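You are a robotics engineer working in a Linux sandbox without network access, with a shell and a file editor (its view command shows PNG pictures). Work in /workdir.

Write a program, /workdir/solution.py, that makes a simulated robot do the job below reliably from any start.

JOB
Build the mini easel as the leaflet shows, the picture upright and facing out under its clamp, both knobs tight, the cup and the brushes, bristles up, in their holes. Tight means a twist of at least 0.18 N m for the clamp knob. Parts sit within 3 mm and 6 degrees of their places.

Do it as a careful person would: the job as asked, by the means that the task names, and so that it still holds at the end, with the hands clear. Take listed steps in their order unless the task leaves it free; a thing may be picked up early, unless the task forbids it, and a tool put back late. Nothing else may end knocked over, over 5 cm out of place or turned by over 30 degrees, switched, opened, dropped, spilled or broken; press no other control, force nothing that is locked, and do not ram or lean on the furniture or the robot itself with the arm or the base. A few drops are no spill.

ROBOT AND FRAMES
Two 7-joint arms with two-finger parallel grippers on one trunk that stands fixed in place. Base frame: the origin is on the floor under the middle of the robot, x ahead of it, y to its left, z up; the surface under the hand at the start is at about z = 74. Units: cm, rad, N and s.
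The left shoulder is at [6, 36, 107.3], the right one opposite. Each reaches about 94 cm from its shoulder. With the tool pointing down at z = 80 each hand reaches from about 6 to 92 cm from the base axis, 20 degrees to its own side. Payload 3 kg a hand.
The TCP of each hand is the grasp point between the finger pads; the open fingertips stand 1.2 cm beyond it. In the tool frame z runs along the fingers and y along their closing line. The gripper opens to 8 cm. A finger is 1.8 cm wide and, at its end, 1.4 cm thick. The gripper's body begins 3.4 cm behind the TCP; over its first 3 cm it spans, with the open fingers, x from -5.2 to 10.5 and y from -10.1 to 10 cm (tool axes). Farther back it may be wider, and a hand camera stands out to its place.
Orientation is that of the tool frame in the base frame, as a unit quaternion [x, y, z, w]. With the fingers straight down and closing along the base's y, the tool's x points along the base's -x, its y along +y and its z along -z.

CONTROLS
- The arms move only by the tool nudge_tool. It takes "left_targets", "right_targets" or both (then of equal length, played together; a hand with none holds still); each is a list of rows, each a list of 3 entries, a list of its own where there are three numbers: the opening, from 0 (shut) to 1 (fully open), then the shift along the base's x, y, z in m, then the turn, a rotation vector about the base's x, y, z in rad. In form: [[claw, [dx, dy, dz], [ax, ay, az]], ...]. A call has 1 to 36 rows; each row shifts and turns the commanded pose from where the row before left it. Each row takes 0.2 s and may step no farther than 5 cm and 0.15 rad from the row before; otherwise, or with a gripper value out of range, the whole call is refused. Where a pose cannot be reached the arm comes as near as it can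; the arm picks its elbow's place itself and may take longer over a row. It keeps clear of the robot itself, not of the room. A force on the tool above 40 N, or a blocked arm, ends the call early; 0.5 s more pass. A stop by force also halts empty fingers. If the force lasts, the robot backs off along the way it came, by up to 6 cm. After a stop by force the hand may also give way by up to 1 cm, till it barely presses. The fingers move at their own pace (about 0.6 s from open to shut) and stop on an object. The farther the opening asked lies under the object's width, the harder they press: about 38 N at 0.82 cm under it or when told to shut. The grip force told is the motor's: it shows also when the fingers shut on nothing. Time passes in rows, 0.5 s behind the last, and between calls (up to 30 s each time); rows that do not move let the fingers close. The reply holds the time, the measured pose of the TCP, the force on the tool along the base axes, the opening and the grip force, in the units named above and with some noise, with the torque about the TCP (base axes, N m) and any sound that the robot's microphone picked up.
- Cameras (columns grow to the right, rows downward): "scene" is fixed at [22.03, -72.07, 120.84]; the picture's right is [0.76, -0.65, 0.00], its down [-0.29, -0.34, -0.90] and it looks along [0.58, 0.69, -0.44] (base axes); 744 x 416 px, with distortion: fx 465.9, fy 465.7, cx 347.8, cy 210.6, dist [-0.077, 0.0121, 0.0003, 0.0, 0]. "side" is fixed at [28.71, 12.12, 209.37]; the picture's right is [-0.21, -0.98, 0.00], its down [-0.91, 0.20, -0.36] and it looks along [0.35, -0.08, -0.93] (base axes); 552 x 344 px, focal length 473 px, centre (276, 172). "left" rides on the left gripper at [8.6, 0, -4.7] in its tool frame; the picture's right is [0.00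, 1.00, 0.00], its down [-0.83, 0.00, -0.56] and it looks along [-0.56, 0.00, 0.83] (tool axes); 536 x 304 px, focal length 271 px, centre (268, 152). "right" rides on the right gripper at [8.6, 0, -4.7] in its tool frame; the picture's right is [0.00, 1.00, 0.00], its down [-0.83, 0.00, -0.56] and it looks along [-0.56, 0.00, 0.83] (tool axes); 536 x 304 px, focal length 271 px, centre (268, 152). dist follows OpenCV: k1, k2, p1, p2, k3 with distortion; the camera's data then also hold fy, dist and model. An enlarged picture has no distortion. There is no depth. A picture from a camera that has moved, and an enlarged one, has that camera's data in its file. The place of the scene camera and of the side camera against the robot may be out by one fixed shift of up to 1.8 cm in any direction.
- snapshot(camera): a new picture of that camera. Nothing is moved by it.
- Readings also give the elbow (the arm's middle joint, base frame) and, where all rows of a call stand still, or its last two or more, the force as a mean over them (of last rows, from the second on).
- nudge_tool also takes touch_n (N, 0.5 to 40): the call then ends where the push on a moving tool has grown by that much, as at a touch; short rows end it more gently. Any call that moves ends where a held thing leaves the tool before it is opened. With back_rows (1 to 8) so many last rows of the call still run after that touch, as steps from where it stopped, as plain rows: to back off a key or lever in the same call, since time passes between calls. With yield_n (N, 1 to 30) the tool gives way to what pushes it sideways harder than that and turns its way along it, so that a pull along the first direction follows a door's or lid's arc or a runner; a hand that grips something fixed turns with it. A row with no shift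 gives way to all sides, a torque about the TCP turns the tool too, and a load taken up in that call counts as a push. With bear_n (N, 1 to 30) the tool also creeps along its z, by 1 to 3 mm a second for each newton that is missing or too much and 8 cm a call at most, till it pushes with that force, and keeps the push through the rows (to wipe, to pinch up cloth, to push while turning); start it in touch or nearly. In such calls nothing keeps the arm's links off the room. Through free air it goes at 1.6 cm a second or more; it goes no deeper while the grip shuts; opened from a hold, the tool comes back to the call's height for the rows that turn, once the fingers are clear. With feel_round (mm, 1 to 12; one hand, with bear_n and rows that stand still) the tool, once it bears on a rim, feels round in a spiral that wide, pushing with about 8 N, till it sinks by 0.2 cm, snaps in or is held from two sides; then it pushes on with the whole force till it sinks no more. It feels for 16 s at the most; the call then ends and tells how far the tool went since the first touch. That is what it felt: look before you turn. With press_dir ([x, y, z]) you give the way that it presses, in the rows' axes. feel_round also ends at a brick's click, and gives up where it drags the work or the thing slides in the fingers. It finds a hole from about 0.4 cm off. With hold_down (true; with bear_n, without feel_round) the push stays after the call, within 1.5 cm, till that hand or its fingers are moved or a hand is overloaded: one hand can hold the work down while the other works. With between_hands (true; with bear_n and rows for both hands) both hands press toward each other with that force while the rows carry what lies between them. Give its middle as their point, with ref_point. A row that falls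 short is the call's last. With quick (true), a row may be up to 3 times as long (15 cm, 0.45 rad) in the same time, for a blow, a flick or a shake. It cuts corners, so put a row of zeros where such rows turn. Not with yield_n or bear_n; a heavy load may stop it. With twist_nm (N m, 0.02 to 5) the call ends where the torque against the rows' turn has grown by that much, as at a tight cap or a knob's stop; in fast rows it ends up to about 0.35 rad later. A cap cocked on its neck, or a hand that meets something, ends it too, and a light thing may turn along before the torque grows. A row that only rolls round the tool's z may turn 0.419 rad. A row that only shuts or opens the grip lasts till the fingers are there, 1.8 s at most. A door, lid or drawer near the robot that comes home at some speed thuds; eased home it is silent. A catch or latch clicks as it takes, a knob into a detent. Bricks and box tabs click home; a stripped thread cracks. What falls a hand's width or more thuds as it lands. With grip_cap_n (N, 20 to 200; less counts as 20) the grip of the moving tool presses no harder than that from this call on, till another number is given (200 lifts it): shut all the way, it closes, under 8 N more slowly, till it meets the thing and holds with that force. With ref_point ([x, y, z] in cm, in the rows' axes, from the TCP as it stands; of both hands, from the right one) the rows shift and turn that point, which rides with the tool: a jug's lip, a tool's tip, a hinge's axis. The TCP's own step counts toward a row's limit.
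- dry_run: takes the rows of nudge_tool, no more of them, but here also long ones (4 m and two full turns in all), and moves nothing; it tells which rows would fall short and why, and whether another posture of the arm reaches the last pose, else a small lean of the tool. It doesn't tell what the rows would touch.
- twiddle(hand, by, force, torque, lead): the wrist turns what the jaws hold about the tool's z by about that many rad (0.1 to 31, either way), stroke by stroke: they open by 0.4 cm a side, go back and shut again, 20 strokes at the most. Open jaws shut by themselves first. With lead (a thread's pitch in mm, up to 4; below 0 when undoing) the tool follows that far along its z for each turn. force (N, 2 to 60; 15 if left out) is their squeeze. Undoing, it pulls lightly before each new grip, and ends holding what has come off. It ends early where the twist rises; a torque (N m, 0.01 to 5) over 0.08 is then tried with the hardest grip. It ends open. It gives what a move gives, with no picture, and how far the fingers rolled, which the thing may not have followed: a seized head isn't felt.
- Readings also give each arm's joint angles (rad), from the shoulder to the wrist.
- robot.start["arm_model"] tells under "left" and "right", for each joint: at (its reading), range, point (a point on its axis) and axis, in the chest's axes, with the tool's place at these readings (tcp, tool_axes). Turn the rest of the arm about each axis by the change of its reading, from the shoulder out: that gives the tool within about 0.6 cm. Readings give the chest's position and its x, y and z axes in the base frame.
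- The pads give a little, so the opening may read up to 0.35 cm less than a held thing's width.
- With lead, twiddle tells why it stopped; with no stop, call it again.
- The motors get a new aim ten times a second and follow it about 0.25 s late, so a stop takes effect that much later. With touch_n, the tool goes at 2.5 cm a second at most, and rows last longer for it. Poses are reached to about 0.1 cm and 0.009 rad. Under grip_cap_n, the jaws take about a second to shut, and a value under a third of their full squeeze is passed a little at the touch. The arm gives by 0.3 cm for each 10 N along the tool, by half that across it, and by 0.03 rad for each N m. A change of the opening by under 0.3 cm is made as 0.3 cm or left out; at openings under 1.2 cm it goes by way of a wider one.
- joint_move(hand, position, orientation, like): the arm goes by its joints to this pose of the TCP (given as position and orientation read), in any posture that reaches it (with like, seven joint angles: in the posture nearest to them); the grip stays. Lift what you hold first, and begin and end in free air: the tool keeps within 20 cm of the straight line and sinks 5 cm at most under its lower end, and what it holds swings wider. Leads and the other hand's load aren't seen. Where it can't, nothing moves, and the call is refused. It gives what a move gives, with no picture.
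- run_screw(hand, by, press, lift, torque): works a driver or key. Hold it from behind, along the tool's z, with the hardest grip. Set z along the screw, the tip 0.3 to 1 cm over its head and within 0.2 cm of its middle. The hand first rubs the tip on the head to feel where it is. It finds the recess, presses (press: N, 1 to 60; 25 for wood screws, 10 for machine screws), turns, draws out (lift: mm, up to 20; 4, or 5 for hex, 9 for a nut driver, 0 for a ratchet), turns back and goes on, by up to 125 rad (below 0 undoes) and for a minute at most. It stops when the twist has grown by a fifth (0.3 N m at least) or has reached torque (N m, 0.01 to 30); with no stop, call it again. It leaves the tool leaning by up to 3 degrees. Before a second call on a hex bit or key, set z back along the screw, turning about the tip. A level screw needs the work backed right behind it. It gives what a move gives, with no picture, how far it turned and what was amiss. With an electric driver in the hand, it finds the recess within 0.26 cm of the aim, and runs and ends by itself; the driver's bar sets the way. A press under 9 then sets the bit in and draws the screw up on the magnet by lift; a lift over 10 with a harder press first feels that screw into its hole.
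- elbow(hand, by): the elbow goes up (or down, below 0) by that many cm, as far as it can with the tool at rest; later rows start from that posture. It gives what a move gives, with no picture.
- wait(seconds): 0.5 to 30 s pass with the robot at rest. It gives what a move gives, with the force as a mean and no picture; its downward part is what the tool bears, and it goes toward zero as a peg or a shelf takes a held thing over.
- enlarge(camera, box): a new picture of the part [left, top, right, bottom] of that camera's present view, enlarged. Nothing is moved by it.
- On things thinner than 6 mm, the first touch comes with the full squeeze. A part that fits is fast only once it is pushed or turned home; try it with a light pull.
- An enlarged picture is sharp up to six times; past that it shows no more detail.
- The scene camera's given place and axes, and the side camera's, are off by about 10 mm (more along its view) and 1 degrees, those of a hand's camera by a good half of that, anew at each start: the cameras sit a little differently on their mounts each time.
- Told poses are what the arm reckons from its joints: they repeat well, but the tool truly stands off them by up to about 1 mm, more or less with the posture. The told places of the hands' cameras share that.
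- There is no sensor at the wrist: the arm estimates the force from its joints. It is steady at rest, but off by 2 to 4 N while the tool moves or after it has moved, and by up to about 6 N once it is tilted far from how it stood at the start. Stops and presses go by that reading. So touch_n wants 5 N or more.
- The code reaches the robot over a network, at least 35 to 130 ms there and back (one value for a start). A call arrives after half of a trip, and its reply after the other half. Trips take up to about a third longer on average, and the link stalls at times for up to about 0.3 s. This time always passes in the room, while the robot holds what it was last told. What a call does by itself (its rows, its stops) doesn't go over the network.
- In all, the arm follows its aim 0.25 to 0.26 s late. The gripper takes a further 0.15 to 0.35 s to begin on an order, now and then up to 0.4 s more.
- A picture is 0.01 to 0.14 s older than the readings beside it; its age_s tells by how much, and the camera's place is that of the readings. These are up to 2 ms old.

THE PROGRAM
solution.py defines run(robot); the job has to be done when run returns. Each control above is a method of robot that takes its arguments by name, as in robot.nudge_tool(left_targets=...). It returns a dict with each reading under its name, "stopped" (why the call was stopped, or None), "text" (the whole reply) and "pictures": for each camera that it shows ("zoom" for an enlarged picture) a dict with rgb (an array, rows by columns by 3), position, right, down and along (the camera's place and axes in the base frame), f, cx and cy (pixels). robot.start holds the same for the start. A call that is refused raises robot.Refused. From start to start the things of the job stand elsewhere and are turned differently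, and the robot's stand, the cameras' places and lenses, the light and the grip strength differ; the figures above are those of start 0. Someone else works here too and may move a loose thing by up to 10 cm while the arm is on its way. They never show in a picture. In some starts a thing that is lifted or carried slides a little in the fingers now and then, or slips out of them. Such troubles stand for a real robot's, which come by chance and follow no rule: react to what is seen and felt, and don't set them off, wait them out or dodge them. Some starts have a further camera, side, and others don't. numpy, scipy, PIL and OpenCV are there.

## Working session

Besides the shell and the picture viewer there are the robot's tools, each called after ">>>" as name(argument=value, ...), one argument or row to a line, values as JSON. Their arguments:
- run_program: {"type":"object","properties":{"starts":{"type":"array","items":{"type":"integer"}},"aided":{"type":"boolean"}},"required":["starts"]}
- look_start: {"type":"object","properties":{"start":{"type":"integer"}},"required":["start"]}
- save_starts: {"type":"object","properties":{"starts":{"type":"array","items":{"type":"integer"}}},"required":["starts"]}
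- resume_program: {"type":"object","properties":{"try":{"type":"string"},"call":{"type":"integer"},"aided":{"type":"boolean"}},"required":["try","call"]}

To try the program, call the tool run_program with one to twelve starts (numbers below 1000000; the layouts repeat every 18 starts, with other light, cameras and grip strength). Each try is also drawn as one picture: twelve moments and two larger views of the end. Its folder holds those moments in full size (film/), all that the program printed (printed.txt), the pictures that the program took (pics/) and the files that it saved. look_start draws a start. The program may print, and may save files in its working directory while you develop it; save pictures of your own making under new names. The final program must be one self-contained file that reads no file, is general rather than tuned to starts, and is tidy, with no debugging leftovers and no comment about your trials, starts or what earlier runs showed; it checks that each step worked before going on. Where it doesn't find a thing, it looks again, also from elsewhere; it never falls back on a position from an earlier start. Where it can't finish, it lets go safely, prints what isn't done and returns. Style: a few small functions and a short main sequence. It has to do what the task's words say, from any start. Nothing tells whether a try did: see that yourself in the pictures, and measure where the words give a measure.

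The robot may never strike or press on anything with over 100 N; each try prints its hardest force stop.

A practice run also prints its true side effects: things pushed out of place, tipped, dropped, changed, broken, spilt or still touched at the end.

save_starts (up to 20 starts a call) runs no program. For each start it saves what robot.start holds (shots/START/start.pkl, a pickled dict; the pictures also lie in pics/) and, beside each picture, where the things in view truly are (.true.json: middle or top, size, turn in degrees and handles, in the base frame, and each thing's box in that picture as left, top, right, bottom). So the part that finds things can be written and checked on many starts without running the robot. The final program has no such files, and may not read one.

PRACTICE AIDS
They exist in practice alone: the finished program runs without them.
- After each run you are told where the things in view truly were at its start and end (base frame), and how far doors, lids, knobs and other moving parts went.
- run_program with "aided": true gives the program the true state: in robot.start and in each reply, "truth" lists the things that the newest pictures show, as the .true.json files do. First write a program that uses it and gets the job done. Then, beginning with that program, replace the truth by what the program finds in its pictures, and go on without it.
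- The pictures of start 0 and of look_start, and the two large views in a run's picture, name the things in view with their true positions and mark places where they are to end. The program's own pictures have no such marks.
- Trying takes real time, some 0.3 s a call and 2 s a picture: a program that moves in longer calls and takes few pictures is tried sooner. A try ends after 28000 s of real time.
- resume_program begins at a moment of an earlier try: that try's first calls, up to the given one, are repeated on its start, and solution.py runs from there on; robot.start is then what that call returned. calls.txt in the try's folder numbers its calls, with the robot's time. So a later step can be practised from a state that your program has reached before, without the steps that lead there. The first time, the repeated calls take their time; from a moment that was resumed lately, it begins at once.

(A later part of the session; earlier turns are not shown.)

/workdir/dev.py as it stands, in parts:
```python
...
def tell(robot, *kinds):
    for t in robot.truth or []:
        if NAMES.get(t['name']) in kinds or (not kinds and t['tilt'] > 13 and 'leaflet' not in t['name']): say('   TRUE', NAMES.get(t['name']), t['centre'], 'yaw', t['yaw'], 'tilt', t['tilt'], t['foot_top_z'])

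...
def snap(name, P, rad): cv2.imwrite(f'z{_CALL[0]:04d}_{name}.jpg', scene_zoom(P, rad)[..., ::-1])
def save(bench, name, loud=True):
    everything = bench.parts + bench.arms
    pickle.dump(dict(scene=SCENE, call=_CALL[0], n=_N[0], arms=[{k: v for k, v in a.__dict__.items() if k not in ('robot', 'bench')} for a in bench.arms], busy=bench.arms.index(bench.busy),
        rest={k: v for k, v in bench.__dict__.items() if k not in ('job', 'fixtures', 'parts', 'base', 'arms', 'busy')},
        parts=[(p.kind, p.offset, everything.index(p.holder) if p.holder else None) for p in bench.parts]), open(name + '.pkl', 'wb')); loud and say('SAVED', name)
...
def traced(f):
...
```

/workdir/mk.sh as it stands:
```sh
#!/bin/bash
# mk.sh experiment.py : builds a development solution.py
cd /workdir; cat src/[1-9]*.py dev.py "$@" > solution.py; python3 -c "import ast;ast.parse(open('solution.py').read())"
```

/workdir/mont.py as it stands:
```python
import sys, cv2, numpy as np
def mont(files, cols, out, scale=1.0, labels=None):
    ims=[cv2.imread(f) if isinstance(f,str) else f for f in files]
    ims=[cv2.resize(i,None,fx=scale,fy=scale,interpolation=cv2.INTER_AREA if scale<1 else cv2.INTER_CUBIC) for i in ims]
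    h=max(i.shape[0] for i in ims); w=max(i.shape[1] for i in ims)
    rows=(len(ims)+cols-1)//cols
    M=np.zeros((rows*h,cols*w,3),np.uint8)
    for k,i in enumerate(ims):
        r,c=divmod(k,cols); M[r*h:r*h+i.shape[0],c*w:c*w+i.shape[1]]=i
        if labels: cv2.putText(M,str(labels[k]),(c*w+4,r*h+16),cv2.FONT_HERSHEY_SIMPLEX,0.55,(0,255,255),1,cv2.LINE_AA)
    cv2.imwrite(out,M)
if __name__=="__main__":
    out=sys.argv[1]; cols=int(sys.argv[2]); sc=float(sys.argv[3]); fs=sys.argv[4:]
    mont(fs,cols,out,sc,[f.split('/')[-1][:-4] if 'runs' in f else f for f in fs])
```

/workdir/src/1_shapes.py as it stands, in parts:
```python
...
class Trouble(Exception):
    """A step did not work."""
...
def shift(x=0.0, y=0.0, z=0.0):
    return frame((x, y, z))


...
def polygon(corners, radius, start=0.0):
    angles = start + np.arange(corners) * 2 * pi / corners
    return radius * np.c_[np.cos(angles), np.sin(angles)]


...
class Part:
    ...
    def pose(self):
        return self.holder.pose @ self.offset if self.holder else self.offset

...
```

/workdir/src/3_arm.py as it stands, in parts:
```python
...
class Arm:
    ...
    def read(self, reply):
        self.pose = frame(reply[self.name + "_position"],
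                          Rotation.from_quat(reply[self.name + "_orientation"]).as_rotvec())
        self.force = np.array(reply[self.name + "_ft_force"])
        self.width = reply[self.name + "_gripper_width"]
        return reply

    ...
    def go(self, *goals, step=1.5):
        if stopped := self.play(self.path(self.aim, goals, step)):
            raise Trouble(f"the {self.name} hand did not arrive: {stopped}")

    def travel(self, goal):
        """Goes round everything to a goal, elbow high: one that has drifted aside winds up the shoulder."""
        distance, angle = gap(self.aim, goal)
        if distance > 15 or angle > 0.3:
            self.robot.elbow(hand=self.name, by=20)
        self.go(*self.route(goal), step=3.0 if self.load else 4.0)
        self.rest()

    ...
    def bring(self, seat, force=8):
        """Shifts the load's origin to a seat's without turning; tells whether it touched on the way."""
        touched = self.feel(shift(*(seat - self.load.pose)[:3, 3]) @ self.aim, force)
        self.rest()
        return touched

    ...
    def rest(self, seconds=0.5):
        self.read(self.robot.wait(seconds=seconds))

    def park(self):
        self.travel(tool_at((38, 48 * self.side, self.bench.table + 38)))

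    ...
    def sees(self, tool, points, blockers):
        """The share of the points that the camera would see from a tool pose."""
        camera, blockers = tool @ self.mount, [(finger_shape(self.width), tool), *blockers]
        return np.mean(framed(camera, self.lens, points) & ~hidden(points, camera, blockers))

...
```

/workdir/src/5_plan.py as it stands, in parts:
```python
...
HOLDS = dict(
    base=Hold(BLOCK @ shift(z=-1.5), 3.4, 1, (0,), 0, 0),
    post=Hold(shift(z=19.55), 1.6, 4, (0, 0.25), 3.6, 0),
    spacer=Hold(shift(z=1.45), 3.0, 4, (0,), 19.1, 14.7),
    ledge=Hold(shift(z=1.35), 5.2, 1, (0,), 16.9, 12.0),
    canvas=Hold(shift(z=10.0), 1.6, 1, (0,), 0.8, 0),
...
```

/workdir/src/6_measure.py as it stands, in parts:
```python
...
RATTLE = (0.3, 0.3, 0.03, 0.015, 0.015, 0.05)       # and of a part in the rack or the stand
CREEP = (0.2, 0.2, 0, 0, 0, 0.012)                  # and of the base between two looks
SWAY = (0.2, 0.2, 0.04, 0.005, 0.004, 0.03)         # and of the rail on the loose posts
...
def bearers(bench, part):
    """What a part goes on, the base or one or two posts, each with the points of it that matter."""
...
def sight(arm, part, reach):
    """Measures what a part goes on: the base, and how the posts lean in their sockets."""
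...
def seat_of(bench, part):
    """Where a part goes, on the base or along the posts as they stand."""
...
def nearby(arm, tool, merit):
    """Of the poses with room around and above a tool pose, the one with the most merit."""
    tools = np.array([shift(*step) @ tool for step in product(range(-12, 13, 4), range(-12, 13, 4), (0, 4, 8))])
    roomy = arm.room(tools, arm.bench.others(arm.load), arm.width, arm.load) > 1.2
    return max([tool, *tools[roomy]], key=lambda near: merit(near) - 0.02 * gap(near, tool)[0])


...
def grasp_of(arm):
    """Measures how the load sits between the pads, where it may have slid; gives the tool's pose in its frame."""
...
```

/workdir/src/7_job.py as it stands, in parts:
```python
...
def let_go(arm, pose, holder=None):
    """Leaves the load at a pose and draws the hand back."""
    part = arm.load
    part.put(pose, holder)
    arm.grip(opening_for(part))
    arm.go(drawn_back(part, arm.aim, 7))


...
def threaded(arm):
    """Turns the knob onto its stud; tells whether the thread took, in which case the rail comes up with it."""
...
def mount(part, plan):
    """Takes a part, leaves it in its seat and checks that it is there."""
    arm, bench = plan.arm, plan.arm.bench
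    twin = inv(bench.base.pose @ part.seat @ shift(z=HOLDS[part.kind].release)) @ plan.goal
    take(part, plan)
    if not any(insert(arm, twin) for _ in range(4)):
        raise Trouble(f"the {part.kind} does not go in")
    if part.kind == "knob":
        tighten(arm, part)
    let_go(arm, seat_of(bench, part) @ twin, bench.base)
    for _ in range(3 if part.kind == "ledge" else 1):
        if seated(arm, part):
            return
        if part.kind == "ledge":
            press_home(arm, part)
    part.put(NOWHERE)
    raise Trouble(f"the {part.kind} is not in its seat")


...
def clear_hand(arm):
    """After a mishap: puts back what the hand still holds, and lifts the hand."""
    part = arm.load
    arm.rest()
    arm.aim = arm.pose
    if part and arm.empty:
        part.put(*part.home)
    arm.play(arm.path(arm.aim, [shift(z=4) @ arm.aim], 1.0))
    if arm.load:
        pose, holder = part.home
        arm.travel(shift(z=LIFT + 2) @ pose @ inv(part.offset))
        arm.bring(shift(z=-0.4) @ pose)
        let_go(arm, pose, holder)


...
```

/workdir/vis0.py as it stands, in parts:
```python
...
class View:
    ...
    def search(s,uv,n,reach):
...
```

```bash
cd /workdir && cat runs/039_start9/log.txt | cut -c1-200
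```

```text
[498] SAVED s9
[498] TAKE knob left merit 0.79 from [ 48.62  14.61 -30.58] to [ 68.61  10.07 -89.87] grasp [0.  0.  1.5]
[503]   fit#62 knob  0.97/59 moved [ 0.15  0.05  0.    0.    0.   -0.05] at [48.78 14.58 74.  ]
[507]   width 2.72 F [-0.6  1.4  1. ]
[511]   fit#63 knob held 0.77/47 0.10/-36 0.25/-9 0.00/-53 0.05/-43 0.05/-36 moved [-0.   -0.01  0.16  0.01  0.08 -0.  ] at [48.74 26.56 80.14]
[515]   fit#64 base  0.88/211 moved [ 0.06 -0.01  0.   -0.    0.   -0.21] at [61.93  4.02 74.  ]
[516]   fit#65 rail  0.92/44 moved [-0.01 -0.    0.01 -0.01  0.04 -0.25] at [68.4   3.85 96.13]
[517]   fit#66 post  0.96/17 moved [-0.    0.    0.    0.12  0.05 -0.  ] at [64.73 10.01 75.8 ]
[517]   tips [-5.83  0.19 22.85] [ 6.15  0.   22.78]
[520]   fit#67 base  0.89/215 moved [ 0.03  0.    0.   -0.    0.   -0.03] at [61.93  3.99 74.  ]
[521]   fit#68 rail  0.86/40 moved [-0.03  0.04  0.01 -0.01  0.04  0.19] at [68.44  3.84 96.13]
[522]   fit#69 post  0.96/17 moved [ 0.    0.    0.    0.12 -0.    0.  ] at [64.74  9.97 75.81]
[522]   tips [-5.88  0.2  22.87] [ 6.12  0.07 22.79]
[524]   bring  [-0.02 -0.02  0.02 -0.17  0.42  0.19] F [1.8 0.3 1.9]
[526]   bring  [-0.01  0.03  0.02 -0.17  0.42  0.19] F [ 2.5 -0.2  2. ]
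[528]   bring  [ 0.02 -0.03  0.41 -0.01  0.42  0.19] F [2.8 0.4 9. ]
[531]   fit#70 rail  0.90/56 moved [-0.01 -0.01  0.01  0.03 -0.01 -0.5 ] at [68.43  3.84 96.14]
[534]   fit#71 rail  0.17/-14 0.43/12 0.91/58 0.92/58 moved [-0.01  0.16  0.43 -0.32  1.58  1.58] at [68.67  3.84 96.54]
[535]   THREADED True
[536]    > twiddle {'hand': 'left', 'by': 31, 'torque': 0.3, 'lead': 1.0}  ['fingers rolled: 16.581', 'strokes: 6']
[537]    > twiddle {'hand': 'left', 'by': 31, 'torque': 0.3, 'lead': 1.0}  ['fingers rolled: 15.708', 'strokes: 6']
[538]    > twiddle {'hand': 'left', 'by': 31, 'torque': 0.3, 'lead': 1.0} the twist at the wrist rose to the torque asked for ['fingers rolled: 4.346', 'strokes: 4']
[544]   fit#72 knob  0.94/58 moved [-0.18 -0.03 -0.14  0.58 -0.35  0.1 ] at [68.79 10.01 97.2 ]
[544]   SEATED knob True
[545]    TRUE knob [68.8, 10.0, 98.2] yaw -33.0 tilt 10 [96.9, 99.5]
[545]    TRUE knob [45.9, -36.0, 74.9] yaw -92.0 tilt 0 [74.0, 75.9]
[545] SAVED s10
[545] TAKE knob right merit 0.35 from [ 46. -36.   0.] to [68.55 -2.05 17.59] grasp [0.  0.  1.5]
[553]   fit#73 knob  0.89/52 moved [ 0.03  0.    0.    0.    0.   -0.88] at [ 46.03 -36.    74.  ]
[557]   width 2.72 F [-1.5  0.3 -0.9]
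[561]   fit#74 knob held 0.76/38 0.16/-20 0.30/0 0.11/-34 0.08/-38 0.03/-40 moved [-0.   -0.01  0.04 -0.    0.07 -0.01] at [ 45.98 -36.06  80.1 ]
[565]   fit#75 base  1.00/87 moved [-0.04  0.    0.   -0.    0.    0.06] at [61.93  4.03 74.  ]
[566]   fit#76 rail  0.92/82 moved [-0.13  0.22  0.01  0.03 -0.06  2.24] at [68.66  4.01 96.11]
[567]   fit#77 post  0.92/16 moved [ 0.   -0.    0.   -0.05 -0.29 -0.  ] at [64.69 -2.02 75.75]
[567]   tips [-6.01  0.29 22.88] [ 5.96  0.4  22.81]
[570]   fit#78 base  0.97/85 moved [-0.07 -0.02  0.   -0.    0.    0.04] at [61.91  4.1  74.  ]
[571]   fit#79 rail  0.91/84 moved [ 0.04  0.02  0.01  0.06 -0.02 -0.02] at [68.66  4.04 96.12]
[572]   fit#80 post  0.91/16 moved [ 0.01 -0.   -0.   -0.06 -0.33 -0.  ] at [64.69 -1.95 75.77]
[572]   tips [-5.97  0.31 22.89] [ 6.    0.4  22.83]
[574]   bring  [  0.07   0.02   0.     0.17  -0.14 108.1 ] F [-1.5 -1.8  1.3]
[576]   bring  [ -0.01  -0.02  -0.03   0.17  -0.14 108.1 ] F [-0.2 -1.4  1.6]
[578]   bring TOUCH [ -0.01  -0.02   0.46   0.17  -0.14 108.1 ] F [-0.8 -1.3  2.3]
[581]   fit#81 rail  0.91/48 moved [ 0.11  0.03  0.02  0.   -0.02 -0.23] at [68.69  3.93 96.13]
[584]   fit#82 rail  0.67/29 0.84/39 moved [ 0.04  0.02  0.46  0.29 -0.95 -0.02] at [68.8   3.89 96.59]
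[585]   THREADED True
[586]    > twiddle {'hand': 'right', 'by': 31, 'torque': 0.3, 'lead': 1.0}  ['fingers rolled: 15.882', 'strokes: 6']
[587]    > twiddle {'hand': 'right', 'by': 31, 'torque': 0.3, 'lead': 1.0}  ['fingers rolled: 15.708', 'strokes: 6']
[588]    > twiddle {'hand': 'right', 'by': 31, 'torque': 0.3, 'lead': 1.0} the twist at the wrist rose to the torque asked for ['fingers rolled: 5.568', 'strokes: 4']
[594]   fit#83 knob  0.91/56 moved [ 0.02  0.11 -0.03 -0.62 -0.77  0.05] at [68.95 -1.97 97.25]
[594]   SEATED knob True
[595]    TRUE knob [68.9, 9.9, 98.2] yaw -33.0 tilt 10 [96.9, 99.5]
[595]    TRUE knob [68.9, -2.0, 98.2] yaw -106.0 tilt 10 [96.9, 99.4]
[595] SAVED s11
[595] TAKE cup left merit 0.78 from [69.09 26.15 -0.  ] to [55.92 -2.07 -0.26] grasp [0. 0. 4.]
[603]   fit#84 cup  0.92/114 moved [ 0.23  0.11  0.   -0.    0.   -0.  ] at [69.32 26.26 74.  ]
[607]   width 3.94 F [-0.2  1.5  1.8]
[611]   fit#85 cup held 0.95/124 0.46/42 0.37/23 0.33/11 0.25/-16 0.21/-33 moved [-0.1  -0.01  0.2  -0.01 -0.53  0.  ] at [81.3  30.29 88.21]
[615]   fit#86 base  0.81/195 moved [ 0.06  0.18  0.   -0.    0.    0.07] at [62.09  4.04 74.  ]
[618]   fit#87 base  0.54/56 0.54/58 moved [ 0.06  0.1   0.   -0.   -0.    0.52] at [62.19  3.98 74.  ]
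[620]   bring  [ 0.    0.04  0.09 -0.05  0.02 89.33] F [ 1.4 -0.4  2.6]
[622]   bring  [-0.07  0.01 -0.05 -0.05  0.02 89.33] F [-0.1 -0.7  3.6]
[624]   bring TOUCH [ 0.02 -0.01  2.24 -0.05  0.02 89.33] F [ 0.2 -0.6  4.2]
[626]   bring  [ 0.04 -0.03  0.01 -0.05  0.02 89.33] F [-1.3  0.9  0.7]
[631]   fit#88 cup held 0.94/123 0.52/54 0.42/36 0.34/14 0.29/-3 0.21/-32 moved [-0.    0.    0.03 -0.04 -0.36 -0.  ] at [ 44.22 -14.22  79.44]
[635]   fit#89 base  0.71/159 moved [ 0.03 -0.07  0.   -0.   -0.   -0.36] at [62.12  3.94 74.  ]
[638]   fit#90 base  0.53/54 0.54/56 moved [-0.03  0.07  0.   -0.   -0.    0.41] at [62.19  3.97 74.  ]
[640]   bring  [ 0.02 -0.05 -0.    0.03  0.07 89.62] F [ 0.7 -0.3  2.2]
[642]   bring  [-0.01  0.06 -0.01  0.03  0.07 89.62] F [-0.1 -1.1  2.2]
[644]   bring TOUCH [ 0.    0.02  2.3   0.03  0.07 89.5 ] F [1.2 0.5 3.5]
[646]   bring  [ 0.03  0.04 -0.04  0.03  0.07 89.62] F [1.1 0.3 1.1]
[651]   fit#91 cup held 0.93/123 0.53/58 0.43/37 0.36/19 0.30/-1 0.21/-32 moved [ 0.   -0.    0.01 -0.02 -0.17 -0.  ] at [ 44.33 -14.24  79.33]
[655]   fit#92 base  0.73/168 moved [ 0.02 -0.06  0.   -0.    0.   -0.4 ] at [62.12  3.95 74.  ]
[658]   fit#93 base  0.57/64 0.57/65 moved [-0.04  0.06  0.   -0.    0.    0.31] at [62.18  3.99 74.  ]
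[660]   bring  [ 0.01  0.03  0.04  0.24  0.2  90.05] F [0.2 0.8 1.5]
[662]   bring  [ 0.    0.04  0.02  0.24  0.2  90.05] F [0.6 0.3 2.3]
[664]   bring TOUCH [ 0.04  0.05  2.3   0.24  0.2  90.05] F [-0.9  0.4  2. ]
[666]   bring  [ 0.02 -0.03 -0.02  0.24  0.2  90.05] F [ 0.6 -1.3  1.4]
[671]   fit#94 cup held 0.94/124 0.54/58 0.42/36 0.35/17 0.29/-3 0.22/-29 moved [ 0.   -0.    0.   -0.01 -0.04 -0.  ] at [ 44.19 -14.22  79.34]
[675]   fit#95 base  0.73/166 moved [ 0.04 -0.07  0.   -0.   -0.   -0.31] at [62.11  3.95 74.  ]
[678]   fit#96 base  0.54/56 0.54/55 moved [-0.01  0.06  0.   -0.   -0.    0.29] at [62.17  3.96 74.  ]
[680]   bring  [-0.05  0.02 -0.04 -0.46 -0.21 89.5 ] F [ 0.8 -1.1  2.4]
[682]   bring  [ 0.01  0.05  0.03 -0.46 -0.21 89.5 ] F [-0.2  0.3  1. ]
[684]   bring TOUCH [-0.01  0.02  2.31 -0.46 -0.21 89.5 ] F [-0.8  0.5  1.5]
[686]   bring  [ 0.03  0.03 -0.03 -0.46 -0.21 89.5 ] F [-0.5  0.4  0.1]
[686] TROUBLE the cup does not go in
[686]   clear cup 3.94 [56.45 -2.27 83.07]
[694]   bring TOUCH [ 0.    0.05  0.66  0.27 -0.07  0.11] F [ 2.2 -1.2  2.2]
[747] found [('base', 62.1, 4.0, -90), ('cup', 69.4, 26.4, 180), ('rack', 81.4, 28.1, -86), ('stand', 73.0, -19.2, -115), ('leaflet', 87.8, -15.4, -96)] missing []
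[747] SAVED s11
[747] TAKE cup left merit 0.78 from [69.36 26.44 -0.  ] to [56.14 -2.19  0.18] grasp [0. 0. 4.]
[755]   fit#97 cup  0.91/113 moved [ 0.01 -0.16  0.    0.    0.    0.  ] at [69.37 26.28 74.  ]
[759]   width 3.94 F [-0.7 -0.2  0. ]
[763]   fit#98 cup held 0.94/121 0.48/45 0.38/25 0.34/13 0.26/-14 0.20/-35 moved [ 0.06  0.    0.19  0.05 -0.75  0.  ] at [81.24 30.28 88.26]
[768]   fit#99 base  0.78/186 moved [ 0.01  0.02  0.   -0.    0.   -0.25] at [62.1   4.02 74.  ]
[771]   fit#100 base  0.56/63 0.56/63 moved [ 0.06  0.05  0.   -0.    0.    0.29] at [62.15  3.96 74.  ]
[773]   bring  [ 0.04 -0.01 -0.04 -0.09 -0.01 89.55] F [-0.9  0.4  1.6]
[775]   bring  [ 0.01 -0.02  0.06 -0.09 -0.01 89.55] F [ 1.2 -0.2  1.8]
[777]   bring TOUCH [ 0.05  0.01  0.72 -0.09 -0.01 89.55] F [1.3 0.  2.3]
[783]   fit#101 cup  0.97/89 moved [ 0.03  0.04 -0.02 -0.18 -0.05  0.  ] at [56.24 -2.22 75.38]
[783]   SEATED cup True
[784]    TRUE cup [56.1, -2.2, 77.8] yaw -147.0 tilt 0 [75.4, 80.2]
[784] SAVED s12
[784] TAKE brush left merit 0.87 from [81.63 25.13 63.6 ] to [ 56.16  11.94 -29.78] grasp [ 0.   0.  10.5]
[789]   fit#102 brush  0.90/44 moved [ 0.04  0.06  0.    0.29  0.07 -0.  ] at [81.59 25.19 74.4 ]
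[793]   width 0.94 F [-0.9 -0.6  2.6]
[797]   fit#103 brush held 0.90/75 0.81/67 0.72/59 0.58/41 0.52/33 0.45/23 moved [ 0.15 -0.04 -0.   -0.11 -0.18  0.  ] at [69.73 29.36 80.4 ]
[801]   fit#104 base  0.79/183 moved [-0.01 -0.08  0.   -0.   -0.   -0.19] at [62.06  3.96 74.  ]
[804]   fit#105 base  0.79/207 moved [ 0.03  0.02  0.   -0.   -0.   -0.05] at [62.08  3.93 74.  ]
[806]   bring  [-0.01 -0.02  0.02 -0.26  0.03 60.48] F [0.  0.  1.4]
[808]   bring  [-0.   -0.03 -0.   -0.26  0.03 60.48] F [-0.4 -0.9  1.7]
[810]   bring TOUCH [ 0.05  0.1   0.55 -0.   -0.22 59.89] F [ 2.8 -1.4  1.1]
[816]   fit#106 brush  0.67/29 0.67/29 moved [-0.01  0.01  0.03 -0.13 -0.15  0.  ] at [56.12 11.95 75.43]
[816]   SEATED brush True
[817]    TRUE brush [56.0, 12.0, 82.1] yaw -180.0 tilt 0 [75.4, 88.9]
[817]    TRUE brush [81.9, 20.6, 81.1] yaw -86.0 tilt 0 [74.4, 87.9]
[817] SAVED s13
[817] TAKE brush left merit 0.61 from [ 81.91  20.64 -26.4 ] to [56.12  7.43 29.98] grasp [ 0.   0.  10.5]
[822]   fit#107 brush  1.00/51 moved [ 0.1  -0.03  0.   -0.11  0.18  0.  ] at [81.99 20.57 74.4 ]
[826]   width 0.94 F [-0.4 -0.4 -0.6]
[830]   fit#108 brush held 0.61/38 0.59/37 0.35/7 0.33/4 0.23/-11 0.25/-8 0.94/73 0.77/57 0.66/47 0.55/33 0.45/21 0.35/7 moved [ 0.63 -0.01  0.09  0.02 -1.18 -0.01] at [86.45 20.35 80.49]
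[835]   fit#109 base  0.84/209 moved [-0.02  0.02  0.   -0.    0.   -0.09] at [62.1   3.96 74.  ]
[838]   fit#110 base  0.69/81 0.67/79 moved [ 0.   -0.08  0.   -0.    0.   -0.23] at [62.02  3.95 74.  ]
[840]   bring  [ -0.02  -0.04   0.03  -0.08   0.2  120.78] F [ 0.2 -0.5 -0.4]
[842]   bring  [  0.01  -0.06   0.02  -0.08   0.2  120.78] F [ 1.1  0.3 -0.1]
[844]   bring TOUCH [  0.03  -0.04   2.56  -0.08   0.2  120.78] F [ 1.3 -0.1  2. ]
[846]   bring  [ -0.03  -0.02  -0.01   0.01   0.29 120.79] F [2.  1.1 2.6]
[850]   fit#111 brush held 0.97/81 0.83/69 0.76/62 0.68/53 0.60/44 0.52/32 moved [-0.04  0.01  0.01  0.01  0.05 -0.  ] at [52.08 15.47 83.41]
[854]   fit#112 base  0.81/193 moved [ 0.    0.08  0.   -0.    0.    0.25] at [62.1   3.95 74.  ]
[857]   fit#113 base  0.65/74 0.65/73 moved [-0.01 -0.06  0.   -0.    0.   -0.25] at [62.03  3.95 74.  ]
[859]   bring  [ -0.03   0.02   0.03   0.24  -0.33 119.93] F [ 0.4 -0.4  0.6]
[861]   bring  [ -0.01  -0.02  -0.     0.24  -0.33 119.93] F [-0.4  0.3  1.9]
[863]   bring TOUCH [  0.05  -0.01   2.56   0.24  -0.33 119.93] F [0.  1.  1.7]
[865]   bring  [ -0.08  -0.04   0.02   0.24  -0.33 119.93] F [0.3 0.  0.7]
[869]   fit#114 brush held 0.98/82 0.85/71 0.79/66 0.67/51 0.63/47 0.59/42 moved [ 0.02 -0.01  0.   -0.02 -0.07  0.01] at [48.09 15.55 83.33]
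[873]   fit#115 base  0.81/194 moved [-0.01  0.06  0.   -0.    0.    0.24] at [62.1   3.97 74.  ]
[876]   fit#116 base  0.57/58 0.67/78 moved [ 0.02 -0.07  0.   -0.    0.   -0.27] at [62.03  3.94 74.  ]
[878]   bring  [ -0.01   0.02  -0.    -0.22   0.48 120.11] F [0.7 0.5 2.9]
[880]   bring  [  0.01   0.04   0.02  -0.22   0.48 120.11] F [0.3 0.1 2. ]
[882]   bring TOUCH [ -0.03  -0.01   2.56  -0.22   0.48 120.11] F [-0.4  0.3  2.8]
[884]   bring  [ -0.01   0.04  -0.02  -0.22   0.48 120.11] F [-1.2 -0.5  0.6]
[888]   fit#117 brush held 0.97/81 0.82/67 0.75/60 0.64/48 0.55/36 0.50/29 moved [-0.02 -0.01  0.   -0.05  0.03  0.01] at [52.05 15.45 83.34]
[892]   fit#118 base  0.80/189 moved [-0.02  0.07  0.   -0.    0.    0.29] at [62.1   3.96 74.  ]
[895]   fit#119 base  0.65/74 0.64/71 moved [-0.   -0.06  0.   -0.    0.   -0.29] at [62.03  3.96 74.  ]
[897]   bring  [ -0.     0.02   0.     0.02  -0.29 120.35] F [ 0.2 -0.3  3.5]
[899]   bring  [ -0.03   0.03   0.03   0.02  -0.29 120.35] F [0.8 0.3 4.5]
[901]   bring TOUCH [  0.04   0.06   2.56   0.02  -0.29 120.35] F [ 1.2 -0.6  2.2]
[903]   bring  [ -0.03  -0.06   0.03   0.02  -0.29 120.35] F [-0.1 -0.6  1.5]
[903] TROUBLE the brush does not go in
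[903]   clear brush 0.94 [55.66  7.37 89.79]
[912]   bring TOUCH [-0.06 -0.09  3.08  0.16  0.17  0.29] F [-1.   0.4  2.1]
[965] found [('base', 62.1, 4.0, -90), ('rack', 81.4, 28.2, -86), ('stand', 73.1, -19.1, -114), ('leaflet', 87.9, -15.5, -96)] missing []
[965]    TRUE brush [88.6, 18.9, 76.4] yaw -111.0 tilt 110 [73.6, 79.3]
[965] SAVED s13
[965] TAKE brush left merit 0.61 from [81.99 20.59  3.66] to [56.1   7.54 30.01] grasp [ 0.   0.  10.5]
[973]   fit#120 brush  0.20/-8 0.17/-10 moved [ 0. -0.  0.  0.  0. -0.] at [81.99 20.59 74.4 ]
[973] TROUBLE the brush is not where it was expected
[973]   clear None 2.13 [81.89 20.56 93.87]
[1027] found [('base', 62.1, 4.0, -90), ('rack', 81.4, 28.1, -86), ('stand', 73.1, -19.1, -115), ('leaflet', 87.9, -15.4, -96)] missing []
[1027]    TRUE brush [88.6, 18.9, 76.4] yaw -111.0 tilt 110 [73.6, 79.3]
[1027] SAVED s13
[1027] TAKE brush left merit 0.61 from [81.99 20.56  3.62] to [56.12  7.5  30.09] grasp [ 0.   0.  10.5]
[1035]   fit#121 brush  0.19/-8 0.16/-10 moved [0. 0. 0. 0. 0. 0.] at [81.99 20.56 74.4 ]
[1035] TROUBLE the brush is not where it was expected
[1035]   clear None 2.13 [81.98 20.51 93.92]
[1089] found [('base', 62.0, 3.8, -90), ('rack', 81.4, 28.1, -86), ('stand', 73.1, -19.2, -114), ('leaflet', 87.8, -15.4, -96)] missing []
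[1089]    TRUE brush [88.6, 18.9, 76.4] yaw -111.0 tilt 110 [73.6, 79.3]
[1089] SAVED s13
[1089] TAKE brush left merit 0.61 from [ 81.99  20.55 -26.34] to [56.04  7.31 30.02] grasp [ 0.   0.  10.5]
[1097]   fit#122 brush  0.24/-4 0.25/-4 moved [-0. -0.  0. -0.  0.  0.] at [81.99 20.55 74.4 ]
[1097] TROUBLE the brush is not where it was expected
[1097]   clear None 2.13 [81.97 20.53 93.93]
[1151] found [('base', 62.0, 3.8, -90), ('rack', 81.4, 28.1, -86), ('stand', 73.0, -19.2, -115), ('leaflet', 87.8, -15.4, -96)] missing []
[1151]    TRUE brush [88.6, 18.9, 76.4] yaw -111.0 tilt 110 [73.6, 79.3]
[1151] run:1387 persist:1269 Trouble('gave up')
```

```bash
cd /workdir
python3 mont.py /tmp/m.png 2 0.9 runs/039_start9/fit086_base.jpg runs/039_start9/fit087_base.jpg runs/039_start9/fit110_base.jpg runs/039_start9/fit105_base.jpg; grep -h "mount" runs/037_start*/log.txt | cut -c1-100
```

```text
[80]   mount right [-0.19  0.04 -0.3  -0.51  0.39 -0.73]
[107]   mount left [ 0.07  0.41  0.06  0.28  0.3  -0.29]
[175]   mount left [ 0.29  0.39 -0.01  0.24 -0.14  0.77]
[202]   mount right [-0.12  0.08 -0.41 -0.47  0.28 -0.5 ]
[80]   mount right [ 0.1  -0.18  0.42 -0.2   0.23  0.46]
[107]   mount left [-0.19  0.28  0.27  0.26  0.69 -0.48]
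[220]   mount left [0.03 0.25 0.27 0.24 0.28 0.16]
[247]   mount right [ 0.01 -0.18  0.35 -0.19  0.41  0.22]
[80]   mount right [-0.35  0.45 -0.19  0.74  0.11 -0.54]
[107]   mount left [-0.29  0.1   0.47  0.12 -0.22 -0.32]
[194]   mount right [-0.26  0.4  -0.26  0.65 -0.07 -0.2 ]
[221]   mount left [-0.34  0.13  0.38  0.12 -0.12 -0.32]
[80]   mount right [ 0.09  0.33 -0.64 -0.27  0.47 -0.01]
[107]   mount left [ 0.16 -0.1   1.64  0.19 -0.27  0.04]
[179]   mount left [ 0.17 -0.1   1.6   0.15 -0.3   0.04]
[206]   mount right [ 0.13  0.34 -0.67 -0.24  0.36  0.07]
[80]   mount right [ 0.08  0.2   0.67  0.46 -0.05 -0.51]
[107]   mount left [ 0.12  0.35  0.79 -0.14  0.26 -0.06]
[178]   mount left [ 0.16  0.31  0.69 -0.25  0.18  0.08]
[201]   mount right [ 0.12  0.12  0.63  0.31 -0.12 -0.29]
```

View /tmp/m.png

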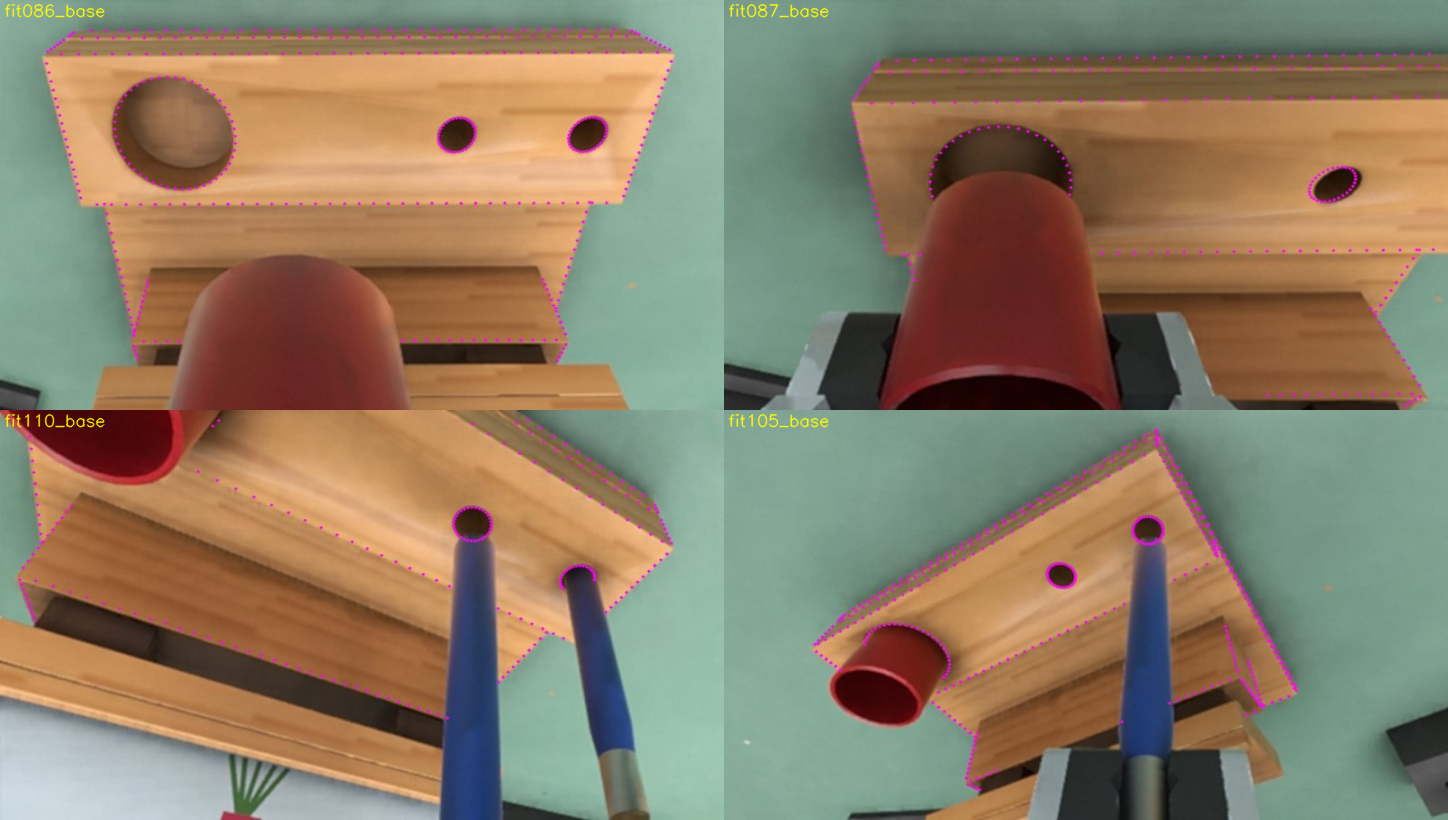

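```bash
cd /workdir && cat > ed.py <<'E'
def sub(path, old, new):
    import glob
    path = glob.glob(f'/workdir/src/{path}_*.py')[0] if isinstance(path, int) else path
    s=open(path).read(); assert s.count(old)==1,(path,old[:60],s.count(old)); open(path,'w').write(s.replace(old,new))
def swap(path, name, new):
    """replace a top-level def"""
    import glob,re
    path = glob.glob(f'/workdir/src/{path}_*.py')[0] if isinstance(path, int) else path
    s=open(path).read(); m=re.search(r'^(?:def|class) %s\b.*?(?=\n\n\n\S|\n*\Z)'%name, s, re.S|re.M); assert m,name
    open(path,'w').write(s[:m.start()]+new.strip('\n')+s[m.end():])
E
python3 - <<'E'
from ed import *
sub(6,'CREEP = (0.2, 0.2, 0, 0, 0, 0.012)    ','CREEP = (0.2, 0.2, 0.15, 0, 0, 0.012) ')
swap(7,'insert','''
def peck(arm, seat, entry, release):
    """Lowers the load into a seat; where it meets a rim, tries a little to each side. Tells whether it went in."""
    part = arm.load
    for aside in [(0, 0), *polygon(6, 0.13)]:
        goal = seat @ shift(*aside)
        for height in (entry + 0.9, entry + 0.4, release - 0.5 * (release < 1)):
            if arm.bring(goal @ shift(z=height)):
                break
        deep = (inv(seat) @ part.pose)[2, 3] < release + 0.4
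        if arm.empty or deep and (part.kind != "knob" or threaded(arm)):
            return True
        arm.bring(goal @ shift(z=entry + 0.9), 25)
    arm.bring(seat @ shift(z=entry + 2), 25)
    return False


def insert(arm, twin):
    """One try at putting the load into its seat; tells whether it went deep enough to be let go."""
    bench, part = arm.bench, arm.load
    hold = HOLDS[part.kind]
    before = shift(0, -2.5 * (part.kind == "canvas"), hold.entry + 2) @ twin @ grasp_of(arm)
    target = np.vstack(list(bearers(bench, part).values()))
    arm.travel(nearby(arm, seat_of(bench, part) @ before, lambda tool: arm.sees(tool, target, [(part.shape, tool @ part.offset)])))
    sight(arm, part, 0.7)
    arm.travel(seat_of(bench, part) @ before)
    with suppress(Trouble):
        sight(arm, part, 0.2)
    return peck(arm, seat_of(bench, part), hold.entry, hold.release)
''')
sub(7,'for _ in range(4)):\n        raise Trouble(f"the {part.kind} does not go in")','for _ in range(3)):\n        raise Trouble(f"the {part.kind} does not go in")')
sub(7,'''        arm.bring(shift(z=-0.4) @ pose)
        let_go(arm, pose, holder)''','''        if holder:
            peck(arm, pose, 2.6, 0)
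        else:
            arm.bring(shift(z=-0.4) @ pose)
        let_go(arm, pose, holder)''')
E
cat > x16.py <<'E'
# stop at the first loss, for statistics
_clear = clear_hand
def clear_hand(arm):
    part = arm.load; arm.rest(); lost = part and arm.empty
    _clear(arm)
    if lost:
        arm.bench.lost = arm.bench.job.index(part); save(arm.bench, 'lost%d' % _CALL[0])
        arm.park(); snap('after', arm.bench.base.pose[:3, 3] * 0 + (60, 0, 78), 32); tell(ROBOT[0], part.kind)
        if any(t['tilt'] > 13 and 'leaflet' not in t['name'] for t in ROBOT[0].truth): raise RuntimeError('fallen')
run = traced(run)
E
./mk.sh x16.py
```

```text
(no output)
```

>>> run_program(
  starts=[4,5,10,11,12,13],
  aided=true,
)

```text
start 4: the program ran to its end; ended at 1327 s after 761 calls; force stops 0; side effects: easel knob is still touched; picture: runs/040_start4/film.png
truly, at the start (base frame, cm): easel base middle [66.8, 2.5, 76.7], turned 103.0 degrees; easel post middle [71.4, 32.6, 85.7], turned -121.0 degrees; spacer block middle [45.3, 7.3, 75.1], turned 28.0 degrees; stubby brush middle [66.0, 23.5, 81.1], turned -121.0 degrees; easel post middle [68.6, 27.8, 85.7], turned -121.0 degrees; spacer block middle [55.5, 28.5, 75.1], turned 43.0 degrees; stubby brush middle [63.7, 19.7, 81.1], turned -121.0 degrees; canvas ledge middle [47.0, 39.5, 74.9], turned 153.0 degrees; posy canvas middle [65.8, -28.1, 80.1], turned -92.0 degrees; canvas clamp middle [50.6, -27.6, 74.8], turned -5.0 degrees; top rail middle [38.7, -8.8, 74.6], turned 83.0 degrees; dipping cup middle [49.3, 17.5, 76.4], turned -116.0 degrees; clamp knob middle [51.9, -10.3, 74.9], turned 95.0 degrees; clamp knob middle [43.5, 25.4, 74.9], turned -54.0 degrees; canvas holder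 middle [65.8, -28.1, 75.3], turned -92.0 degrees; parts holder middle [67.6, 26.1, 75.5], turned -121.0 degrees
truly, at the end (base frame, cm): easel base middle [58.3, -4.4, 76.7], turned -91.0 degrees; easel post middle [63.0, -10.5, 86.8], turned -1.0 degrees; spacer block middle [61.8, -10.5, 80.2], turned -91.0 degrees; stubby brush middle [66.0, 23.6, 81.1], turned -121.0 degrees; easel post middle [63.1, 1.5, 86.8], turned 178.0 degrees; spacer block middle [62.0, 1.5, 80.2], turned 89.0 degrees; stubby brush middle [63.7, 19.7, 81.1], turned -121.0 degrees; canvas ledge middle [61.3, -4.5, 82.4], turned -91.0 degrees; posy canvas middle [61.6, -4.4, 88.2], turned -91.0 degrees; canvas clamp middle [63.5, -4.5, 93.8], turned -90.0 degrees; top rail middle [65.0, -4.5, 96.6], turned 90.0 degrees; dipping cup middle [49.3, 17.5, 76.4], turned -116.0 degrees; clamp knob middle [65.4, -10.2, 101.5], turned -32.0 degrees; clamp knob middle [65.1, 1.5, 98.2], turned -139.0 degrees; canvas holder middle [65.8, -28.1, 75.3], turned -92.0 degrees; easel leaflet middle [87.4, -34.2, 87.3], turned -97.0 degrees
<run_path>.Trouble: no clear way for the right hand

start 5: the program ran to its end; ended at 1525 s after 743 calls; force stops 0; side effects: none; picture: runs/040_start5/film.png
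truly, at the start (base frame, cm): easel base middle [68.0, 18.3, 76.7], turned -178.0 degrees; easel post middle [78.0, 48.1, 85.7], turned -85.0 degrees; spacer block middle [50.3, 17.5, 75.1], turned -108.0 degrees; stubby brush middle [78.9, 37.7, 81.1], turned -85.0 degrees; easel post middle [78.5, 42.7, 85.7], turned -85.0 degrees; spacer block middle [43.7, 36.8, 75.1], turned -141.0 degrees; stubby brush middle [79.3, 33.2, 81.1], turned -85.0 degrees; canvas ledge middle [58.4, 40.4, 74.9], turned 77.0 degrees; posy canvas middle [70.9, -14.9, 80.1], turned -90.0 degrees; canvas clamp middle [61.6, -13.0, 74.8], turned -90.0 degrees; top rail middle [51.1, -22.3, 74.6], turned 99.0 degrees; dipping cup middle [72.1, 4.9, 76.4], turned 64.0 degrees; clamp knob middle [60.0, 4.5, 74.9], turned 83.0 degrees; clamp knob middle [45.5, 29.5, 74.9], turned -157.0 degrees; canvas holder middle [70.9, -14.9, 75.3], turned -90.0 degrees
truly, at the end (base frame, cm): easel base middle [54.2, 8.0, 76.7], turned -91.0 degrees; easel post middle [58.8, 1.9, 86.8], turned -2.0 degrees; spacer block middle [57.7, 1.9, 80.2], turned -91.0 degrees; stubby brush middle [48.3, 16.0, 82.1], turned 179.0 degrees; easel post middle [59.0, 13.9, 86.8], turned 178.0 degrees; spacer block middle [57.8, 14.0, 80.2], turned 179.0 degrees; stubby brush middle [48.2, 11.5, 82.1], turned -62.0 degrees; canvas ledge middle [57.2, 8.0, 82.4], turned -91.0 degrees; posy canvas middle [57.5, 8.0, 88.2], turned -91.0 degrees; canvas clamp middle [59.3, 7.9, 93.8], turned -91.0 degrees; top rail middle [60.8, 7.9, 96.6], turned 89.0 degrees; dipping cup middle [48.2, 1.8, 77.8], turned 94.0 degrees; clamp knob middle [60.9, 1.9, 98.2], turned 77.0 degrees; clamp knob middle [61.0, 13.9, 98.2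], turned 71.0 degrees

start 10: the program ran to its end; ended at 1662 s after 871 calls; force stops 0; side effects: none; picture: runs/040_start10/film.png
truly, at the start (base frame, cm): easel base middle [79.8, -2.5, 76.7], turned -179.0 degrees; easel post middle [79.1, 26.0, 85.7], turned -75.0 degrees; spacer block middle [55.8, 18.3, 75.1], turned -73.0 degrees; stubby brush middle [81.8, 15.8, 81.1], turned -75.0 degrees; easel post middle [80.5, 20.6, 85.7], turned -75.0 degrees; spacer block middle [54.3, 25.2, 75.1], turned 64.0 degrees; stubby brush middle [82.9, 11.5, 81.1], turned -75.0 degrees; canvas ledge middle [63.7, 5.5, 74.9], turned -100.0 degrees; posy canvas middle [75.1, -23.9, 80.1], turned -114.0 degrees; canvas clamp middle [55.0, -45.0, 74.8], turned -108.0 degrees; top rail middle [54.5, -10.3, 74.6], turned 80.0 degrees; dipping cup middle [47.3, -7.2, 76.4], turned 91.0 degrees; clamp knob middle [41.9, 8.9, 74.9], turned 49.0 degrees; clamp knob middle [63.4, -12.7, 74.9], turned -137.0 degrees; canvas holder middle [75.1, -23.9, 75.3], turned -114.0 degrees; parts holder middle [81.0, 18.7, 75.5], turned -75.0 degrees
truly, at the end (base frame, cm): easel base middle [57.9, 4.0, 76.7], turned -90.0 degrees; easel post middle [62.7, -2.0, 86.8], turned 0.0 degrees; spacer block middle [61.5, -2.0, 80.2], turned 0.0 degrees; stubby brush middle [51.9, 12.0, 82.1], turned -60.0 degrees; easel post middle [62.6, 10.0, 86.8], turned 179.0 degrees; spacer block middle [61.5, 10.0, 80.2], turned 0.0 degrees; stubby brush middle [51.9, 7.4, 82.1], turned 0.0 degrees; canvas ledge middle [60.9, 4.0, 82.4], turned -90.0 degrees; posy canvas middle [61.2, 4.0, 88.2], turned -90.0 degrees; canvas clamp middle [63.1, 4.0, 93.8], turned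 -90.0 degrees; top rail middle [64.5, 4.0, 96.6], turned 90.0 degrees; dipping cup middle [51.9, -2.2, 77.8], turned 151.0 degrees; clamp knob middle [64.6, 10.0, 98.2], turned -52.0 degrees; clamp knob middle [64.7, -1.9, 98.2], turned -174.0 degrees

start 11: the program ran to its end; ended at 1364 s after 680 calls; force stops 0; side effects: none; picture: runs/040_start11/film.png
truly, at the start (base frame, cm): easel base middle [66.9, 3.4, 76.7], turned 25.0 degrees; easel post middle [77.7, 39.2, 85.7], turned -109.0 degrees; spacer block middle [43.3, 16.9, 75.1], turned 176.0 degrees; stubby brush middle [74.2, 29.2, 81.1], turned -109.0 degrees; easel post middle [75.9, 34.0, 85.7], turned -109.0 degrees; spacer block middle [43.6, 24.0, 75.1], turned -56.0 degrees; stubby brush middle [72.7, 25.0, 81.1], turned -109.0 degrees; canvas ledge middle [51.5, 32.6, 74.9], turned -90.0 degrees; posy canvas middle [65.8, -22.7, 80.1], turned -85.0 degrees; canvas clamp middle [57.3, -24.0, 74.8], turned -87.0 degrees; top rail middle [41.2, -15.4, 74.6], turned -105.0 degrees; dipping cup middle [73.8, -15.1, 76.4], turned 85.0 degrees; clamp knob middle [39.3, 11.0, 74.9], turned 36.0 degrees; clamp knob middle [49.9, -3.5, 74.9], turned -153.0 degrees; canvas holder middle [65.8, -22.7, 75.3], turned -85.0 degrees; easel leaflet middle [93.0, -26.3, 87.3], turned -90.0 degrees
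truly, at the end (base frame, cm): easel base middle [61.9, -0.1, 76.7], turned -90.0 degrees; easel post middle [66.7, -6.1, 86.8], turned -1.0 degrees; spacer block middle [65.5, -6.1, 80.2], turned 90.0 degrees; stubby brush middle [55.9, 7.9, 82.1], turned 151.0 degrees; easel post middle [66.7, 5.9, 86.8], turned 179.0 degrees; spacer block middle [65.5, 6.0, 80.2], turned -90.0 degrees; stubby brush middle [55.9, 3.4, 82.1], turned -90.0 degrees; canvas ledge middle [64.9, 0.0, 82.4], turned -90.0 degrees; posy canvas middle [65.3, 0.0, 88.2], turned -90.0 degrees; canvas clamp middle [67.1, 0.0, 93.8], turned -90.0 degrees; top rail middle [68.6, -0.1, 96.6], turned -90.0 degrees; dipping cup middle [56.0, -6.2, 77.8], turned -5.0 degrees; clamp knob middle [68.7, 5.9, 98.2], turned 3.0 degrees; clamp knob middle [68.7, -6.1, 98.2], turned -171.0 degrees

start 12: the program ran to its end; ended at 1348 s after 688 calls; force stops 0; side effects: none; picture: runs/040_start12/film.png
truly, at the start (base frame, cm): easel base middle [58.2, -3.7, 76.7], turned 37.0 degrees; easel post middle [65.0, 29.0, 85.7], turned -58.0 degrees; spacer block middle [29.3, -3.3, 75.1], turned 151.0 degrees; stubby brush middle [70.5, 20.1, 81.1], turned -58.0 degrees; easel post middle [67.9, 24.3, 85.7], turned -58.0 degrees; spacer block middle [39.1, 17.0, 75.1], turned 129.0 degrees; stubby brush middle [72.8, 16.2, 81.1], turned -58.0 degrees; canvas ledge middle [43.9, 38.0, 74.9], turned 29.0 degrees; posy canvas middle [56.8, -25.7, 80.1], turned -116.0 degrees; canvas clamp middle [34.0, -31.2, 74.8], turned -96.0 degrees; top rail middle [44.1, -39.3, 74.6], turned -92.0 degrees; dipping cup middle [33.5, -15.3, 76.4], turned 62.0 degrees; clamp knob middle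 [35.5, -7.8, 74.9], turned 157.0 degrees; clamp knob middle [40.4, 6.4, 74.9], turned -85.0 degrees; parts holder middle [68.9, 22.6, 75.5], turned -58.0 degrees; canvas holder middle [56.8, -25.7, 75.3], turned -116.0 degrees
truly, at the end (base frame, cm): easel base middle [58.1, -0.1, 76.7], turned -90.0 degrees; easel post middle [62.9, -6.1, 86.8], turned 0.0 degrees; spacer block middle [61.7, -6.1, 80.2], turned -180.0 degrees; stubby brush middle [52.1, 7.9, 82.1], turned -61.0 degrees; easel post middle [62.9, 5.9, 86.8], turned 180.0 degrees; spacer block middle [61.7, 5.9, 80.2], turned 90.0 degrees; stubby brush middle [52.1, 3.4, 82.1], turned 61.0 degrees; canvas ledge middle [61.1, -0.1, 82.4], turned -90.0 degrees; posy canvas middle [61.5, -0.1, 88.2], turned -90.0 degrees; canvas clamp middle [63.4, -0.1, 93.8], turned -90.0 degrees; top rail middle [64.8, -0.1, 96.6], turned -90.0 degrees; dipping cup middle [52.1, -6.2, 77.8], turned 121.0 degrees; clamp knob middle [65.0, -6.0, 98.2], turned -169.0 degrees; clamp knob middle [65.0, 5.9, 98.2], turned 171.0 degrees

start 13: the program ran to its end; ended at 1370 s after 694 calls; force stops 0; side effects: none; picture: runs/040_start13/film.png
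truly, at the start (base frame, cm): easel base middle [73.4, 7.3, 76.7], turned 82.0 degrees; easel post middle [75.6, 41.9, 85.7], turned -81.0 degrees; spacer block middle [58.9, 23.2, 75.1], turned -31.0 degrees; stubby brush middle [77.2, 31.5, 81.1], turned -81.0 degrees; easel post middle [76.4, 36.5, 85.7], turned -81.0 degrees; spacer block middle [47.4, 29.2, 75.1], turned 4.0 degrees; stubby brush middle [77.9, 27.1, 81.1], turned -81.0 degrees; canvas ledge middle [57.1, 40.5, 74.9], turned 24.0 degrees; posy canvas middle [75.5, -13.3, 80.1], turned -75.0 degrees; canvas clamp middle [64.2, -20.7, 74.8], turned -91.0 degrees; top rail middle [51.4, -29.4, 74.6], turned 72.0 degrees; dipping cup middle [46.3, 5.5, 76.4], turned 168.0 degrees; clamp knob middle [66.1, 24.5, 74.9], turned 170.0 degrees; clamp knob middle [44.9, -10.1, 74.9], turned 81.0 degrees; canvas holder middle [75.5, -13.3, 75.3], turned -75.0 degrees; parts holder middle [76.7, 34.5, 75.5], turned -81.0 degrees
truly, at the end (base frame, cm): easel base middle [58.2, 4.1, 76.7], turned -91.0 degrees; easel post middle [62.9, -1.9, 86.8], turned -1.0 degrees; spacer block middle [61.8, -1.9, 80.2], turned 89.0 degrees; stubby brush middle [52.3, 12.2, 82.1], turned 179.0 degrees; easel post middle [63.1, 10.0, 86.8], turned 178.0 degrees; spacer block middle [61.9, 10.1, 80.2], turned 0.0 degrees; stubby brush middle [52.3, 7.6, 82.1], turned -31.0 degrees; canvas ledge middle [61.2, 4.1, 82.4], turned -91.0 degrees; posy canvas middle [61.6, 3.9, 88.2], turned -91.0 degrees; canvas clamp middle [63.4, 4.1, 93.8], turned -91.0 degrees; top rail middle [64.9, 4.0, 96.6], turned 89.0 degrees; dipping cup middle [52.2, -1.9, 77.8], turned -155.0 degrees; clamp knob middle [65.1, 10.0, 98.2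], turned 5.0 degrees; clamp knob middle [65.0, -2.0, 98.2], turned 113.0 degrees
```

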